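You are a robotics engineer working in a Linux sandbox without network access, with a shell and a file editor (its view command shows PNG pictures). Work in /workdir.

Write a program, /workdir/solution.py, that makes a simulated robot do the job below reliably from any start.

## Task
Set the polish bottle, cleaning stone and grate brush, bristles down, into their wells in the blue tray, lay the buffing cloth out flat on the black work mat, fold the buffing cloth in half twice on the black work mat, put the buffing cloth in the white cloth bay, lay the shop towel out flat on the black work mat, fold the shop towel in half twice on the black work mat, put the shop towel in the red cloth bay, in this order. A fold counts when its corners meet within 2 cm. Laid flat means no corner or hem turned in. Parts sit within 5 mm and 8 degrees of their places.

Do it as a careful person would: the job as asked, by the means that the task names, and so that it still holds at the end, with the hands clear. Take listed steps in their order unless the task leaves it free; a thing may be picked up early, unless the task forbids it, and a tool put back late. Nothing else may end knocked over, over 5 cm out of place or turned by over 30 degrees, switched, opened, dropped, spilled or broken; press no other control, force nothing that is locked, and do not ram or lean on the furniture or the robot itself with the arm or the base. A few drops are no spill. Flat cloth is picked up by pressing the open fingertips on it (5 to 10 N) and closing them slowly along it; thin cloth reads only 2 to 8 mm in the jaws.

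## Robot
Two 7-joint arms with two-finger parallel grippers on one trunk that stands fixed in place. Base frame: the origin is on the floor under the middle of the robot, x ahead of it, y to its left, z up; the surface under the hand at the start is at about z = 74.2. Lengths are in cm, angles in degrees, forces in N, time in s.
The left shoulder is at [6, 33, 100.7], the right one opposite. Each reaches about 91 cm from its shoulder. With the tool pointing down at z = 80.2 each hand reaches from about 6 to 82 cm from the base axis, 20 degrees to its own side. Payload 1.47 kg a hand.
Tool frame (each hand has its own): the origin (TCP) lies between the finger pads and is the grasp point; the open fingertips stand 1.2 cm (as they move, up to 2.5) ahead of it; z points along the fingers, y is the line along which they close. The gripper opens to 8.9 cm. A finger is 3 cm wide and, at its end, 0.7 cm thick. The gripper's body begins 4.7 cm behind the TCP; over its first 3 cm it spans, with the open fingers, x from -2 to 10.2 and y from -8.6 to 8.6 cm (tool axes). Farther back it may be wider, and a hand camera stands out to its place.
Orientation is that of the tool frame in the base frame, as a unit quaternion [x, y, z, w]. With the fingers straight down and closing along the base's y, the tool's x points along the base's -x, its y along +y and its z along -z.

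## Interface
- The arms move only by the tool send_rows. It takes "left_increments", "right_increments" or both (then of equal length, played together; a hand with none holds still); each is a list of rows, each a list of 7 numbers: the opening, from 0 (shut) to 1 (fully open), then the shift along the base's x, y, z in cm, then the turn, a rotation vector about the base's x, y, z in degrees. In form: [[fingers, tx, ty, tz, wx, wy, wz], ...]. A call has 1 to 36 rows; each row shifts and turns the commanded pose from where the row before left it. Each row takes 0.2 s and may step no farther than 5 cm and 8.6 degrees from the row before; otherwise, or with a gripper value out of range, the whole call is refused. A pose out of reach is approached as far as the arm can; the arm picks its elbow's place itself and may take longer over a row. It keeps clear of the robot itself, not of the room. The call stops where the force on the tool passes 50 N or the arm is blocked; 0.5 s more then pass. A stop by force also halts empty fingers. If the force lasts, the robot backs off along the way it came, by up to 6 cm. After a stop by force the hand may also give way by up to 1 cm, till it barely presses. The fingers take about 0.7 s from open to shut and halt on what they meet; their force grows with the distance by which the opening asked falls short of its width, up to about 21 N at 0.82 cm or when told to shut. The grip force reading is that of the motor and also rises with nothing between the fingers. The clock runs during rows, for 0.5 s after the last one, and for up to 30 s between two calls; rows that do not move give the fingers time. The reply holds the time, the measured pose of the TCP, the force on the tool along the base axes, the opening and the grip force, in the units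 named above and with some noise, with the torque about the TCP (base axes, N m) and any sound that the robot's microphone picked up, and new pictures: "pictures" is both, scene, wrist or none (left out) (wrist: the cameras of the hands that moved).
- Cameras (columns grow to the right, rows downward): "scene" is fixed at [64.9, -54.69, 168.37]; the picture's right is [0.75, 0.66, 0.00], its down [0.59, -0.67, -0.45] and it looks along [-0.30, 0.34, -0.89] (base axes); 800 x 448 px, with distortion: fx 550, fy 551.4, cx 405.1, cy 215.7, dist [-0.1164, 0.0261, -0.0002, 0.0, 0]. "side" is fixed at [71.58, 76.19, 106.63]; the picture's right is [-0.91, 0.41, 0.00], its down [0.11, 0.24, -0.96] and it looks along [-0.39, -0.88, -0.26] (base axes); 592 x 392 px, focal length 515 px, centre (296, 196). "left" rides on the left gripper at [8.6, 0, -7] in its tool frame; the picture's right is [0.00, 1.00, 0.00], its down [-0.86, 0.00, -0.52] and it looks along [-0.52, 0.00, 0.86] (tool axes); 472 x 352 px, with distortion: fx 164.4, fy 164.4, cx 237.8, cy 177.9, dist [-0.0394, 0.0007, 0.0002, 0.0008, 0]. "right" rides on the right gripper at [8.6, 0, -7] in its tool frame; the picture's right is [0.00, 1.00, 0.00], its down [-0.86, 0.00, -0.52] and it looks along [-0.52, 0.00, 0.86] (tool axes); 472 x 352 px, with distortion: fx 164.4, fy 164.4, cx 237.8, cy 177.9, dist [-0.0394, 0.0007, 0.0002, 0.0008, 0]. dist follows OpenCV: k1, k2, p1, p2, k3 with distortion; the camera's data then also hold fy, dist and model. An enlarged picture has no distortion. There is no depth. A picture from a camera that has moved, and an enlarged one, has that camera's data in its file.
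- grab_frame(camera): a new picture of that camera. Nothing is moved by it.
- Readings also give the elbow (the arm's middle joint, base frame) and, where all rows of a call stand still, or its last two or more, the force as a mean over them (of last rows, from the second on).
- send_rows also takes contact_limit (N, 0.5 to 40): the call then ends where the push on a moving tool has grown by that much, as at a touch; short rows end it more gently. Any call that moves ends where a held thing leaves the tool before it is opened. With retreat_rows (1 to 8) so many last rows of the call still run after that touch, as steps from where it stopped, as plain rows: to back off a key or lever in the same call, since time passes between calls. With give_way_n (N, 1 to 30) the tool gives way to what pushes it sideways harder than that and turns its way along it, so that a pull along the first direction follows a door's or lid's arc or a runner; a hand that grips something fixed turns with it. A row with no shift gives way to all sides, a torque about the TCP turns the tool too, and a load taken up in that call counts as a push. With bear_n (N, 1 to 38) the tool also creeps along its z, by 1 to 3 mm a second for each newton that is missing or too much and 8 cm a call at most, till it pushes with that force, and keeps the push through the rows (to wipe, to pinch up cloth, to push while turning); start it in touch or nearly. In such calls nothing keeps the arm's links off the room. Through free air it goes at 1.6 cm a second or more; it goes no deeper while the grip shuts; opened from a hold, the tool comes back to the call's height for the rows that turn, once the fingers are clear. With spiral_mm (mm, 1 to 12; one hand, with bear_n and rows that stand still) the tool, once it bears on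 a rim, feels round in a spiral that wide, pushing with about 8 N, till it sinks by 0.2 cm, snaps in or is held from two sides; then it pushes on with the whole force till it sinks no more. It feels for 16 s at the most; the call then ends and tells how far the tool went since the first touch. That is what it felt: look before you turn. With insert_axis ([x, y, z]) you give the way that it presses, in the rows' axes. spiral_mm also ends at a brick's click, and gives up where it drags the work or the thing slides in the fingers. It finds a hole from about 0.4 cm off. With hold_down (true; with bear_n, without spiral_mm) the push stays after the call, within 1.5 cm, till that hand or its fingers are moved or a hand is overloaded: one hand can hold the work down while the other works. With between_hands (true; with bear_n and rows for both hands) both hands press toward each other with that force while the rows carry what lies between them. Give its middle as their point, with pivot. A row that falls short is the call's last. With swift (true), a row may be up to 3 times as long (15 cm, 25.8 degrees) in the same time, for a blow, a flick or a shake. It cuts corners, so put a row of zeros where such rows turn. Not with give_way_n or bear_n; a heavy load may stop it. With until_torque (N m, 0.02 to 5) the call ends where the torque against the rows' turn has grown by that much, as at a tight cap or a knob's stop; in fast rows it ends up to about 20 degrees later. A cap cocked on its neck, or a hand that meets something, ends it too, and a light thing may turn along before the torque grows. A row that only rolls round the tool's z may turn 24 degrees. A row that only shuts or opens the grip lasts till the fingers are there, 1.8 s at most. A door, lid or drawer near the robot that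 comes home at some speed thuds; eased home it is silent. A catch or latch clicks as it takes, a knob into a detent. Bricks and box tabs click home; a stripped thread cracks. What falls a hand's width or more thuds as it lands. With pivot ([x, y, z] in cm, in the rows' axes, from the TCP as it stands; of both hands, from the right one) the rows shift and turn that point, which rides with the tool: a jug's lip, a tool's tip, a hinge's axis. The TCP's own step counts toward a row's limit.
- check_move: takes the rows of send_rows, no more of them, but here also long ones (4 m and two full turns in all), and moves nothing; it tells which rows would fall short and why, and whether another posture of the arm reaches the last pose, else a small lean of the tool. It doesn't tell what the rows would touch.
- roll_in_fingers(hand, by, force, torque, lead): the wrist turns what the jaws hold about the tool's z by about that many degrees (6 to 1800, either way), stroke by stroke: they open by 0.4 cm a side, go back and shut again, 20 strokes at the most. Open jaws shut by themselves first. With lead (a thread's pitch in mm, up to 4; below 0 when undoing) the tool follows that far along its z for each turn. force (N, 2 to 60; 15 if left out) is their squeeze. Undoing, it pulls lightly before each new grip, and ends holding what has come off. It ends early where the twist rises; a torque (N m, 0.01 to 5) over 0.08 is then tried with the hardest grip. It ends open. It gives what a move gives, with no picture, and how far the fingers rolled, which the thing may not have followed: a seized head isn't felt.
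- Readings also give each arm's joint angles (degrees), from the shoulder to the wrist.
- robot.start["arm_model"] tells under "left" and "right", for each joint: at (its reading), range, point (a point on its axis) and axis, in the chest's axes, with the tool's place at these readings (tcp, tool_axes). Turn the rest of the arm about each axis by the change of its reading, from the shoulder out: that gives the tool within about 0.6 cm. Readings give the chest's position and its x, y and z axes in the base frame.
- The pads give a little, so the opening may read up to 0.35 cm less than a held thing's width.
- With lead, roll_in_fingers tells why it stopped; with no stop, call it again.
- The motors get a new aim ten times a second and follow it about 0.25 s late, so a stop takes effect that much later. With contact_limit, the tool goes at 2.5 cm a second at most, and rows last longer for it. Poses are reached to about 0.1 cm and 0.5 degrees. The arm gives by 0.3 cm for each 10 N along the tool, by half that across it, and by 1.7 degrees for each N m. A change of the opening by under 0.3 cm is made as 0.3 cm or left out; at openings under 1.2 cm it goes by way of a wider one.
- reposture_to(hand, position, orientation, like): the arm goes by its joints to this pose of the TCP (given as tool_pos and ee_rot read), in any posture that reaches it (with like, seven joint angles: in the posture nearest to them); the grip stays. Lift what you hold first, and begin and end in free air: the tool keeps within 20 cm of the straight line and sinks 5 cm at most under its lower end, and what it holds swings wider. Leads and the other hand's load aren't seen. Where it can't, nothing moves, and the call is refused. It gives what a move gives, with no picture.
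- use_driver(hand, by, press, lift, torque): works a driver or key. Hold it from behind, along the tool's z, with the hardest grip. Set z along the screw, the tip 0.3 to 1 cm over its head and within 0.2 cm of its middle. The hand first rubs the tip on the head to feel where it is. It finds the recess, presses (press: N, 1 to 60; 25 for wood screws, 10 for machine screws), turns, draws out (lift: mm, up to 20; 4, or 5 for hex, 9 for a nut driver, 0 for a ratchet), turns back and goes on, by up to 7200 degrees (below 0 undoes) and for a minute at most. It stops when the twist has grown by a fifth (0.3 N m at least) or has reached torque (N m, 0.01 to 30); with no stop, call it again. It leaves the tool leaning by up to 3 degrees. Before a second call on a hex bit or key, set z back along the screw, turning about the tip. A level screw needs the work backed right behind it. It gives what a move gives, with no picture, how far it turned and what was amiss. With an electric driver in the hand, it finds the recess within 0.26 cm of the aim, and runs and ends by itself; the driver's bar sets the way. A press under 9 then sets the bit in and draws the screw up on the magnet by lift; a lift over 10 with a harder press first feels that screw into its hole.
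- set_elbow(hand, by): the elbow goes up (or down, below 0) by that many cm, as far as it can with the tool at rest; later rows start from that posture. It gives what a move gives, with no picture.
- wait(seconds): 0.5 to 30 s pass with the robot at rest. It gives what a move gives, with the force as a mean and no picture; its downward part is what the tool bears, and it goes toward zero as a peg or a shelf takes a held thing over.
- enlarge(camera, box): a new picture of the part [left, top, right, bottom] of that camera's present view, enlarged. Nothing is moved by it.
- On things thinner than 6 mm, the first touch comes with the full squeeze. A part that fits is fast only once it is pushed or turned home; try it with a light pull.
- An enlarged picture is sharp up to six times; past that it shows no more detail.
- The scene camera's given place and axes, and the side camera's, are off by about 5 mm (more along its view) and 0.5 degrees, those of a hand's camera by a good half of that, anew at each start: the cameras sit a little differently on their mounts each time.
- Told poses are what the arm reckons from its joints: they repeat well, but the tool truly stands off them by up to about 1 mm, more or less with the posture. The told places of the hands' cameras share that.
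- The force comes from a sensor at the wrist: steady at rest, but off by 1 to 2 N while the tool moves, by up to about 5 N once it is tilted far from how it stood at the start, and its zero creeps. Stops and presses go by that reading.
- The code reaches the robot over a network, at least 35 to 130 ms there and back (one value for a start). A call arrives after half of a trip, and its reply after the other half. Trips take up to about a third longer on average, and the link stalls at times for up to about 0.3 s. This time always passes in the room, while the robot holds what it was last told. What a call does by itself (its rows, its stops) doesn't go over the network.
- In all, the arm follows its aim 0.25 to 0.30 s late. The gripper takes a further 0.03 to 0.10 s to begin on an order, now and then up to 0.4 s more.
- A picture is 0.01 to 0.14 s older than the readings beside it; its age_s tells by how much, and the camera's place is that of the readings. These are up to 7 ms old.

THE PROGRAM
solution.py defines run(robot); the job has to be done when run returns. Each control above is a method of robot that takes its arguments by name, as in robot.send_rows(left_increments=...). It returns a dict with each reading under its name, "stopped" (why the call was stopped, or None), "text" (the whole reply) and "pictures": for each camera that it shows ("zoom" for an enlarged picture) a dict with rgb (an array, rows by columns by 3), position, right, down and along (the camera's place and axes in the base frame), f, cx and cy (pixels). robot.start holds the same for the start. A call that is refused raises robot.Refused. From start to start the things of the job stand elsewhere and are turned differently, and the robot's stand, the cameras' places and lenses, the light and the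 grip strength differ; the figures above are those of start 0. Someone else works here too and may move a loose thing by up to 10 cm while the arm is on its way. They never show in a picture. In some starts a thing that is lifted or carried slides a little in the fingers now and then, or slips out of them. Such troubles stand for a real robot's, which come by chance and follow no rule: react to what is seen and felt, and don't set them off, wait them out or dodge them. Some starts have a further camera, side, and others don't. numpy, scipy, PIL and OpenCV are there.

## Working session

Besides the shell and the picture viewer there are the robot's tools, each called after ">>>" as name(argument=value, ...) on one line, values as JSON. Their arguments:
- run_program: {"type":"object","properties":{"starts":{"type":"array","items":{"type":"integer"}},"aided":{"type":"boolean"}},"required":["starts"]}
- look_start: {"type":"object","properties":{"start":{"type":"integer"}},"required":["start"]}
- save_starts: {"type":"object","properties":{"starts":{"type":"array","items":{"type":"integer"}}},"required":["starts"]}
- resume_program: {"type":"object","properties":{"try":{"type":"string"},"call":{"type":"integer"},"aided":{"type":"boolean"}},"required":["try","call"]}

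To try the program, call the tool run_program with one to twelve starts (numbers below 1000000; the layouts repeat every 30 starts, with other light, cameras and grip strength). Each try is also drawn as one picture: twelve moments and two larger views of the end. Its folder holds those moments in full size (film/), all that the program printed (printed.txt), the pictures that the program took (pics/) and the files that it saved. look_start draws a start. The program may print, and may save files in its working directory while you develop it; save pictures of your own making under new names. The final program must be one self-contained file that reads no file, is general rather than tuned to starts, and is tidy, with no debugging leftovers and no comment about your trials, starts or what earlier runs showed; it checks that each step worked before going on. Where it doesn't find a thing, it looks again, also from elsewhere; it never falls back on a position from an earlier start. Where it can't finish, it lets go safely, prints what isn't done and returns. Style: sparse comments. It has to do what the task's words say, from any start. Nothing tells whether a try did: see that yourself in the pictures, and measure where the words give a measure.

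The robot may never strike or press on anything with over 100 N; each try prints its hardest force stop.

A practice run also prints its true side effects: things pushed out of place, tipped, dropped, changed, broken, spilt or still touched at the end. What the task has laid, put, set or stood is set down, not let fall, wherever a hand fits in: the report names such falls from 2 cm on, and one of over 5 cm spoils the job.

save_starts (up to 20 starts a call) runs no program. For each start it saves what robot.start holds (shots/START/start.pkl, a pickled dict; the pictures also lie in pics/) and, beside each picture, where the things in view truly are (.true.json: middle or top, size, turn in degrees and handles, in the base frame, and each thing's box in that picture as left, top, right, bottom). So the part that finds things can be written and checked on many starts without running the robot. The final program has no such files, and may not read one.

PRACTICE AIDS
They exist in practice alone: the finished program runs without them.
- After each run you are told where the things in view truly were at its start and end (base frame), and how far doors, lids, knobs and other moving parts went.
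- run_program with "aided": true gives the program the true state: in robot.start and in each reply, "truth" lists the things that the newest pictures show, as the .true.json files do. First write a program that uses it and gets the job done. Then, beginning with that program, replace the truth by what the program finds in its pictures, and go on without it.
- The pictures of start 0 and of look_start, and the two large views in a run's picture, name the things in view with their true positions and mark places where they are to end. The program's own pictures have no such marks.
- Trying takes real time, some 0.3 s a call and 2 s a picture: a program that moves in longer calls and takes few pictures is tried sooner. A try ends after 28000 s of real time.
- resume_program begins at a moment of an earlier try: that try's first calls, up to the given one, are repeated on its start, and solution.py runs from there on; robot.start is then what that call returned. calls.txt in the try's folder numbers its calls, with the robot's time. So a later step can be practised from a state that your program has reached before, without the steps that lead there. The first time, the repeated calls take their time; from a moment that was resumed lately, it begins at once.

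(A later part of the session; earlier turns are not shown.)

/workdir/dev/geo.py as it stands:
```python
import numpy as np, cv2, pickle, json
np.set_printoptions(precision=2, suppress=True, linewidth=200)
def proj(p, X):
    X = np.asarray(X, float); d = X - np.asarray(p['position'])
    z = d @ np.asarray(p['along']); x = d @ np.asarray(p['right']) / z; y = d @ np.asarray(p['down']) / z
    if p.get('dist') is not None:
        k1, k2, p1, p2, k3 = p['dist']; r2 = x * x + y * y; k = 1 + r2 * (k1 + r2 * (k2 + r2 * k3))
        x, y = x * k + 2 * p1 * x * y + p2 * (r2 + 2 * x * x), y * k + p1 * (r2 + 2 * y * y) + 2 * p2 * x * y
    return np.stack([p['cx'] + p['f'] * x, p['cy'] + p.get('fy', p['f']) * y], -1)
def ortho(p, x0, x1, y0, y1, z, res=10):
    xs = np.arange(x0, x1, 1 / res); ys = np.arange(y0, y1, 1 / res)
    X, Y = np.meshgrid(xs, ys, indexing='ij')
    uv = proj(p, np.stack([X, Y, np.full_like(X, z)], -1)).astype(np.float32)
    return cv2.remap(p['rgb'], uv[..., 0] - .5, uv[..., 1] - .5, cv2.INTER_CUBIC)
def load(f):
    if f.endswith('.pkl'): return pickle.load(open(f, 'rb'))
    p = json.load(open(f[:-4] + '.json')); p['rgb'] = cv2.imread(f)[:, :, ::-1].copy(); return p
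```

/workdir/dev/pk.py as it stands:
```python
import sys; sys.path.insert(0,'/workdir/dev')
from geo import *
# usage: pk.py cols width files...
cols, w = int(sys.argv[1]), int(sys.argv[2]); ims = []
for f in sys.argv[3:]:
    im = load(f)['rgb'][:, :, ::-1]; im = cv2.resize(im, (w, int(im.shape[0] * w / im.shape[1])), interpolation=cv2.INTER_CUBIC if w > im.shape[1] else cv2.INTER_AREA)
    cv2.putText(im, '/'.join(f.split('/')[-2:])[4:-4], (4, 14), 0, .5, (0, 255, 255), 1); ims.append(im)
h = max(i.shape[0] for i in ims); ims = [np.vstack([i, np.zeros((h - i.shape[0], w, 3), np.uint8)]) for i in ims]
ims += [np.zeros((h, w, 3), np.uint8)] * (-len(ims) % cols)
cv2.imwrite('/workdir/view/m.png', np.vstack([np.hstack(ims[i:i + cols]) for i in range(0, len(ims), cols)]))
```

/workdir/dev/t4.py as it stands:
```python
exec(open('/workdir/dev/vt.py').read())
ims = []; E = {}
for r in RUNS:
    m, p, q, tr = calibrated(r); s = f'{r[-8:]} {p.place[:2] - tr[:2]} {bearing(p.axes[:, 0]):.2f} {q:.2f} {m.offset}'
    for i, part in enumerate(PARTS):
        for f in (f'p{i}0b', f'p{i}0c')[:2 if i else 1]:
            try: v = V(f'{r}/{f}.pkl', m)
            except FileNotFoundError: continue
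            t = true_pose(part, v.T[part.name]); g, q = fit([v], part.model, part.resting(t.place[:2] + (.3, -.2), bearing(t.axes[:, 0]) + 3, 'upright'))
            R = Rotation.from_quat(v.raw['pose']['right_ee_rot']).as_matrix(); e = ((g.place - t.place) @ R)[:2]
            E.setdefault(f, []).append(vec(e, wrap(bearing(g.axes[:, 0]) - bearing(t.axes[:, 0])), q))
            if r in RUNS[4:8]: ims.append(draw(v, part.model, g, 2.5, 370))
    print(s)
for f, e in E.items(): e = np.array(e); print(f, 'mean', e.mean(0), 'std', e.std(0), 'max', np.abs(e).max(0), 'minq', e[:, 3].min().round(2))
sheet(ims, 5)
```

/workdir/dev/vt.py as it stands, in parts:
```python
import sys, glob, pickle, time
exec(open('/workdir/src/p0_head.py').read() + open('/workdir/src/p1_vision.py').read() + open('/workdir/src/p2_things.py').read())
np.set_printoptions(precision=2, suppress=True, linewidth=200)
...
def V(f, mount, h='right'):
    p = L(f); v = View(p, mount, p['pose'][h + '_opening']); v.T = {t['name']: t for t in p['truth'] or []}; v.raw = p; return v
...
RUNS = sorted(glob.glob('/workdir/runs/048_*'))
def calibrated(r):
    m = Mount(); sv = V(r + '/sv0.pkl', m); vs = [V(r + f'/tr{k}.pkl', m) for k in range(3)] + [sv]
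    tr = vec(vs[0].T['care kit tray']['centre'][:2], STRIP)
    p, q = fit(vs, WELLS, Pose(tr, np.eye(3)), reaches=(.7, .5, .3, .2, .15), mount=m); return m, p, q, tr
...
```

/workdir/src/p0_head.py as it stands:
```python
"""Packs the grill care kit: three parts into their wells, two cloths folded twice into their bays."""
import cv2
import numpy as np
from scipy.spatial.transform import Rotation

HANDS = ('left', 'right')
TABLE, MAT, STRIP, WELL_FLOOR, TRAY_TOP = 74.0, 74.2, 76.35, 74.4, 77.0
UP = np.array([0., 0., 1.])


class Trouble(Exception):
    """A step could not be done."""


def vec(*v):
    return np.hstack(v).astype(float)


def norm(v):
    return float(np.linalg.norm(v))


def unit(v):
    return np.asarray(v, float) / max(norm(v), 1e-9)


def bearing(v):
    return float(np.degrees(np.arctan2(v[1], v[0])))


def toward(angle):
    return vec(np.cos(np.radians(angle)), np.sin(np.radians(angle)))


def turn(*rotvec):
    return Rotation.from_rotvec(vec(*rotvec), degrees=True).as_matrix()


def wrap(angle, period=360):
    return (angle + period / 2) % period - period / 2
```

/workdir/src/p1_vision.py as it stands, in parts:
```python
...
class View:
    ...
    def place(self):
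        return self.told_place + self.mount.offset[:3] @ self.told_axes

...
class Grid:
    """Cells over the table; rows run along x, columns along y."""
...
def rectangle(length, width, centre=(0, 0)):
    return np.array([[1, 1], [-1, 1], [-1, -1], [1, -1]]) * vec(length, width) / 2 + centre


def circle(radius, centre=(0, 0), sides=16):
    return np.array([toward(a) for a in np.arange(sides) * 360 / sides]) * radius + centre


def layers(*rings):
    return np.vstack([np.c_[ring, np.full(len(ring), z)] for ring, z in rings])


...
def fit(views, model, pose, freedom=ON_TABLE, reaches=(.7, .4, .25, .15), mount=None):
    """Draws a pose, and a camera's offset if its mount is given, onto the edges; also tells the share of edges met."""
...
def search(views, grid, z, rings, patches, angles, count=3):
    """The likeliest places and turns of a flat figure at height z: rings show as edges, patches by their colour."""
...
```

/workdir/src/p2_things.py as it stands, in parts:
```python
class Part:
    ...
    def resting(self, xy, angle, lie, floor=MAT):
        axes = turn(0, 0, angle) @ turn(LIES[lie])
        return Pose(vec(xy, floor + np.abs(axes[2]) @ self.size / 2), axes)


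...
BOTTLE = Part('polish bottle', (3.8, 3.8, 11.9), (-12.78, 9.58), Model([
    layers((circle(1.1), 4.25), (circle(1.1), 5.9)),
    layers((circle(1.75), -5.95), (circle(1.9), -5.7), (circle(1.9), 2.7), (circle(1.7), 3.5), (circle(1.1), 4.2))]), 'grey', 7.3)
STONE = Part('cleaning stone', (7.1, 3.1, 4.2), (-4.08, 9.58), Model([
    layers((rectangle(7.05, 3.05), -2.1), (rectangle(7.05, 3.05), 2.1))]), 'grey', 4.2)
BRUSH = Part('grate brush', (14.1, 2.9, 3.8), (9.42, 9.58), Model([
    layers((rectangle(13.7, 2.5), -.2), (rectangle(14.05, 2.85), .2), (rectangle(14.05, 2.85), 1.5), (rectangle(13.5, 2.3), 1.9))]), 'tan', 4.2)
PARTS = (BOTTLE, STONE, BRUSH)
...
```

View /workdir/view/m.png

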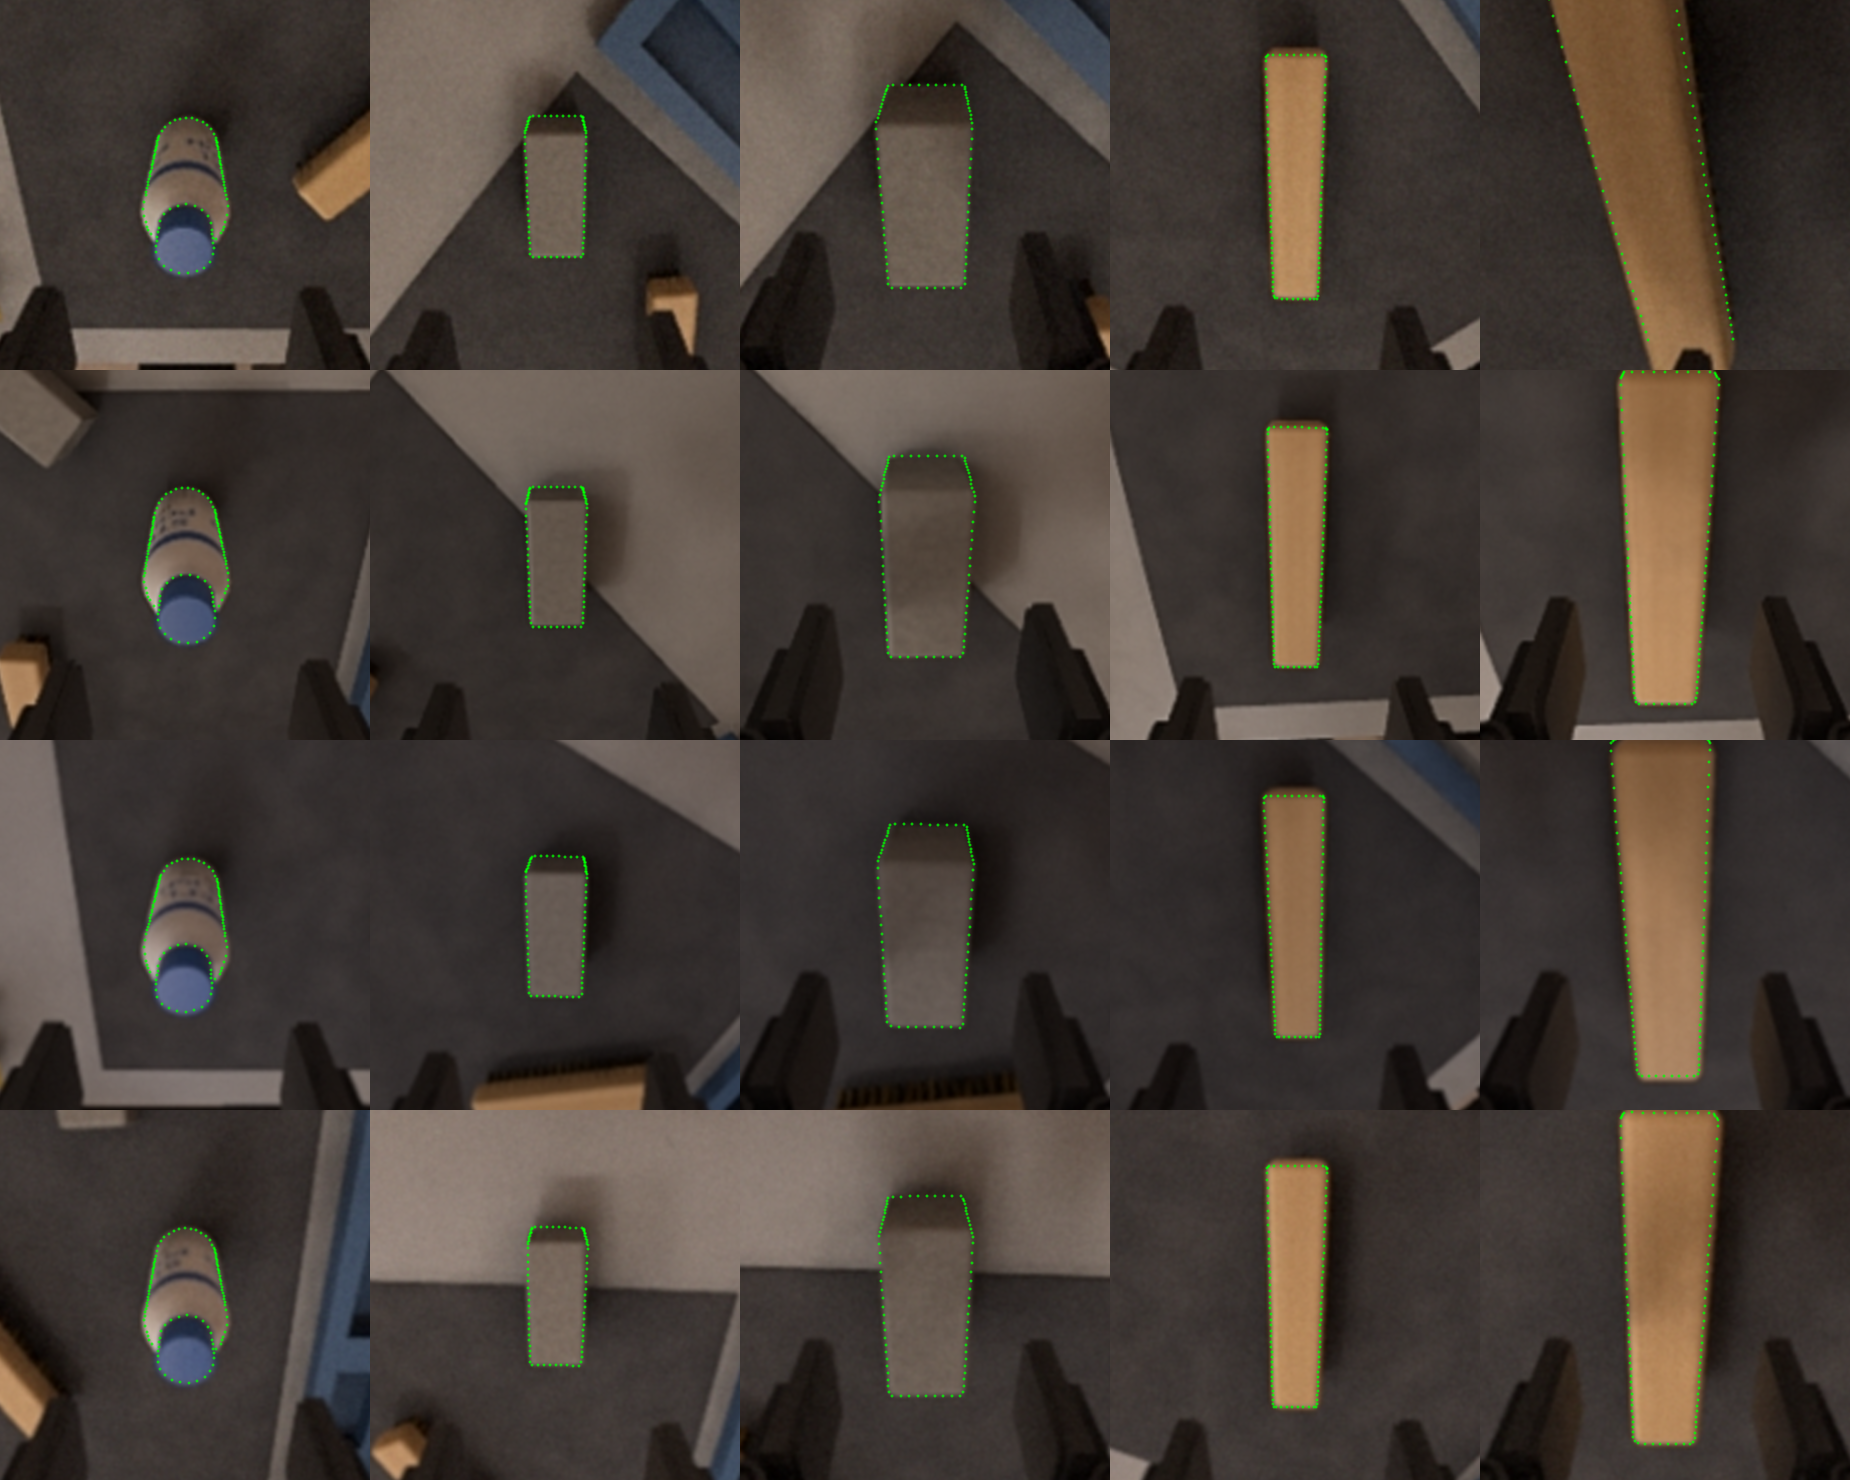

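```bash
cd /workdir; python3 - <<'E'
import re
s=open('src/p2_things.py').read()
s=s.replace("layers((circle(1.1), 4.25), (circle(1.1), 5.9))","layers((circle(1.15), 4.25), (circle(1.15), 5.95))")
s=s.replace("layers((rectangle(13.7, 2.5), -.2), (rectangle(14.05, 2.85), .2), (rectangle(14.05, 2.85), 1.5), (rectangle(13.5, 2.3), 1.9))","layers((rectangle(14.1, 2.2), -.3), (rectangle(14.1, 2.9), .1), (rectangle(14.1, 2.9), 1.5), (rectangle(14.1, 2.2), 1.9))")
s+='''def figures(part):
    """For each way a part can lie: its height above the floor, edges and colours as seen from above, and the turns to try."""
    half, whole = np.arange(0, 180, 7.5), np.arange(0, 360, 7.5)
    if part is BOTTLE:
        cap = rectangle(1.3, 1.6, (5.1, 0))
        return {'upright': (11.9, [circle(1.15, sides=6)], [(circle(.8), 'blue')], [0]),
                'end': (2.2, [rectangle(9.6, 3.9, (-1.15, 0))], [(cap, 'blue'), (rectangle(1, 2, (3.1, 0)), 'grey')], whole)}
    if part is STONE:
        return {lie: (z, [rectangle(a, b)], [(rectangle(a - .6, b - .6), 'grey')], half)
                for lie, (a, b, z) in {'upright': (7.1, 3.1, 4.2), 'side': (7.1, 4.2, 3.1), 'end': (4.2, 3.1, 7.1)}.items()}
    block = rectangle(14.1, 2.2, (0, -.8))
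    return {'upright': (3.6, [rectangle(14.1, 2.9)], [(rectangle(13, 2), 'tan')], half),
            'side': (2.6, [block], [(rectangle(13, 1.4, (0, -.8)), 'tan')], whole),
            'back': (2, [rectangle(14.1, 2.9)], [(rectangle(13, 2.9), 'tan')], half),
            'end': (14.1, [rectangle(2.2, 2.9, (.8, 0))], [(rectangle(1.6, 2.2, (.8, 0)), 'tan')], whole)}


'''
open('src/p2_things.py','w').write(s)
E
python3 dev/t4.py | tail -5
cat > dev/t5.py <<'E'
exec(open('/workdir/dev/vt.py').read())
for r in RUNS:
    m, p, q, tr = calibrated(r); vs = [V(r + f'/sv{k}.pkl', m) for k in range(2)]; mat = tr[:2] + (0, 31)
    if '23' in r: vs = [V(r + f'/tr{k}.pkl', m) for k in range(3)]
    T = {}
    for v in vs: T.update(v.T)
    for part in PARTS:
        t0 = time.time(); res = []
        for lie, (z, rings, patches, angles) in figures(part).items():
            for xy, a, s in search(vs, Grid(mat - (24, 26), mat + (32, 30), .25), MAT + z, rings, patches, angles):
                g, q = fit(vs, part.model, part.resting(xy, a, lie)); res.append((round(q * s, 2), round(q, 2), round(s, 2), lie, round(norm(g.place[:2] - T[part.name]['centre'][:2]), 1)))
        res.sort(reverse=True); print(r[-7:], part.name[:6], *res[:3], round(time.time() - t0, 1))
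E
python3 dev/t5.py
```

```text
p00b mean [-0.06 -0.01  9.91  0.84] std [ 0.05  0.08 19.05  0.03] max [ 0.15  0.13 55.24  0.89] minq 0.79
p10b mean [-0.07 -0.03 -0.27  0.89] std [0.06 0.07 0.36 0.08] max [0.16 0.18 0.85 0.95] minq 0.66
p10c mean [-0.08 -0.02 -0.78  0.82] std [0.1  0.06 1.8  0.22] max [0.23 0.12 6.62 0.95] minq 0.1
p20b mean [-0.02 -0.03 -0.16  0.84] std [0.06 0.1  0.32 0.03] max [0.11 0.22 0.73 0.88] minq 0.8
p20c mean [-0.04 -0.02 -0.13  0.75] std [0.06 0.07 0.48 0.07] max [0.12 0.15 0.94 0.85] minq 0.63
_start0 polish (0.95, 0.88, 1.09, 'upright', 0.1) (0.37, 0.38, 0.96, 'upright', 30.8) (0.37, 0.37, 1.02, 'upright', 31.5) 0.8
_start0 cleani (0.83, 0.75, 1.1, 'upright', 0.1) (0.48, 0.52, 0.92, 'end', 26.1) (0.44, 0.46, 0.96, 'side', 0.4) 1.6
_start0 grate  (0.93, 0.86, 1.08, 'upright', 0.2) (0.51, 0.51, 1.01, 'side', 0.7) (0.48, 0.75, 0.63, 'upright', 1.8) 2.0
_start1 polish (0.9, 0.82, 1.1, 'upright', 0.0) (0.34, 0.34, 0.98, 'upright', 23.9) (0.3, 0.29, 1.02, 'upright', 25.3) 0.8
_start1 cleani (0.9, 0.82, 1.1, 'upright', 0.1) (0.45, 0.46, 0.97, 'side', 0.3) (0.42, 0.43, 0.98, 'side', 22.7) 1.5
_start1 grate  (0.86, 0.78, 1.1, 'upright', 0.2) (0.58, 0.57, 1.01, 'side', 1.3) (0.42, 0.41, 1.03, 'back', 0.6) 1.9
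start10 polish (0.89, 0.82, 1.09, 'upright', 0.1) (0.37, 0.36, 1.02, 'upright', 23.3) (0.35, 0.37, 0.95, 'upright', 19.2) 0.9
start10 cleani (0.84, 0.76, 1.1, 'upright', 0.0) (0.6, 0.65, 0.93, 'end', 3.6) (0.54, 0.59, 0.92, 'upright', 3.7) 1.6
start10 grate  (0.19, 0.33, 0.56, 'upright', 37.6) (0.19, 0.32, 0.59, 'side', 35.2) (0.16, 0.26, 0.6, 'upright', 34.6) 1.9
start11 polish (0.3, 0.45, 0.66, 'end', 15.9) (0.3, 0.32, 0.95, 'upright', 24.8) (0.28, 0.26, 1.08, 'upright', 22.8) 0.9
start11 cleani (0.85, 0.77, 1.1, 'upright', 0.3) (0.41, 0.41, 1.0, 'side', 0.9) (0.39, 0.43, 0.91, 'end', 1.9) 1.6
start11 grate  (0.81, 0.74, 1.1, 'upright', 0.3) (0.58, 0.58, 1.01, 'side', 1.2) (0.49, 0.49, 1.0, 'back', 1.5) 2.0
start14 polish (0.85, 0.78, 1.1, 'upright', 0.1) (0.48, 0.54, 0.9, 'end', 25.3) (0.45, 0.44, 1.01, 'upright', 25.4) 0.8
start14 cleani (0.79, 0.79, 1.0, 'upright', 0.2) (0.57, 0.6, 0.95, 'side', 0.9) (0.46, 0.47, 0.98, 'upright', 2.6) 1.6
start14 grate  (0.96, 0.87, 1.1, 'upright', 0.1) (0.59, 0.59, 1.0, 'back', 0.3) (0.47, 0.45, 1.05, 'side', 1.4) 1.9
start17 polish (0.94, 0.88, 1.07, 'upright', 0.2) (0.55, 0.6, 0.91, 'end', 6.2) (0.36, 0.35, 1.02, 'upright', 15.2) 0.8
start17 cleani (0.68, 0.74, 0.92, 'end', 9.6) (0.6, 0.65, 0.92, 'side', 5.3) (0.52, 0.55, 0.94, 'upright', 9.4) 1.5
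start17 grate  (0.77, 0.71, 1.09, 'upright', 0.2) (0.47, 0.5, 0.95, 'back', 1.0) (0.42, 0.46, 0.92, 'side', 2.0) 1.9
_start2 polish (0.82, 0.75, 1.09, 'upright', 0.1) (0.32, 0.31, 1.01, 'upright', 29.7) (0.25, 0.26, 0.97, 'upright', 29.1) 0.8
_start2 cleani (0.87, 0.83, 1.05, 'upright', 0.2) (0.54, 0.57, 0.95, 'end', 16.7) (0.39, 0.43, 0.9, 'end', 1.9) 1.6
_start2 grate  (0.94, 0.85, 1.1, 'upright', 0.1) (0.45, 0.47, 0.97, 'back', 0.2) (0.43, 0.43, 1.02, 'side', 1.3) 1.9
start23 polish (0.68, 0.62, 1.09, 'upright', 0.1) (0.28, 0.34, 0.84, 'end', 8.5) (0.25, 0.32, 0.76, 'end', 5.0) 0.9
start23 cleani (0.32, 0.39, 0.84, 'side', 15.6) (0.29, 0.31, 0.93, 'end', 14.8) (0.27, 0.31, 0.88, 'end', 13.3) 1.6
start23 grate  (0.61, 0.58, 1.06, 'side', 0.1) (0.57, 0.54, 1.04, 'side', 1.6) (0.46, 0.47, 0.98, 'back', 0.4) 2.0
_start3 polish (0.37, 0.38, 0.97, 'upright', 20.2) (0.37, 0.37, 1.01, 'upright', 18.4) (0.3, 0.32, 0.93, 'upright', 21.9) 0.8
_start3 cleani (0.75, 0.68, 1.1, 'upright', 0.2) (0.52, 0.52, 1.0, 'side', 0.8) (0.42, 0.47, 0.91, 'side', 16.3) 1.5
_start3 grate  (0.82, 0.75, 1.09, 'upright', 0.2) (0.57, 0.6, 0.95, 'back', 0.7) (0.43, 0.45, 0.95, 'side', 0.7) 1.8
_start5 polish (0.85, 0.78, 1.09, 'upright', 0.2) (0.35, 0.37, 0.95, 'upright', 32.1) (0.3, 0.4, 0.76, 'end', 27.2) 0.8
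_start5 cleani (0.76, 0.72, 1.07, 'upright', 0.1) (0.5, 0.55, 0.91, 'upright', 16.6) (0.5, 0.5, 0.99, 'end', 18.1) 1.5
_start5 grate  (0.84, 0.76, 1.1, 'upright', 0.1) (0.4, 0.42, 0.94, 'back', 0.4) (0.34, 0.34, 1.01, 'side', 1.0) 1.8
_start6 polish (0.94, 0.87, 1.09, 'upright', 0.0) (0.38, 0.39, 0.97, 'upright', 29.4) (0.38, 0.37, 1.02, 'upright', 32.4) 0.8
_start6 cleani (0.86, 0.78, 1.1, 'upright', 0.1) (0.66, 0.63, 1.04, 'side', 0.2) (0.47, 0.48, 0.99, 'end', 27.4) 1.5
_start6 grate  (0.93, 0.85, 1.1, 'upright', 0.0) (0.51, 0.71, 0.72, 'upright', 2.3) (0.48, 0.45, 1.06, 'side', 1.2) 1.7
_start9 polish (0.91, 0.83, 1.09, 'upright', 0.1) (0.34, 0.32, 1.06, 'upright', 24.1) (0.26, 0.27, 0.97, 'upright', 24.6) 0.7
_start9 cleani (0.37, 0.41, 0.89, 'end', 14.0) (0.36, 0.44, 0.81, 'side', 14.3) (0.34, 0.42, 0.82, 'side', 12.1) 1.4
_start9 grate  (0.96, 0.89, 1.08, 'upright', 0.2) (0.51, 0.55, 0.92, 'back', 0.7) (0.42, 0.46, 0.91, 'side', 1.3) 1.6
```

```bash
cd /workdir; python3 dev/pk.py 4 472 runs/048_start{9,17,3,10}/sv{0,1}.pkl
```

```text
(no output)
```

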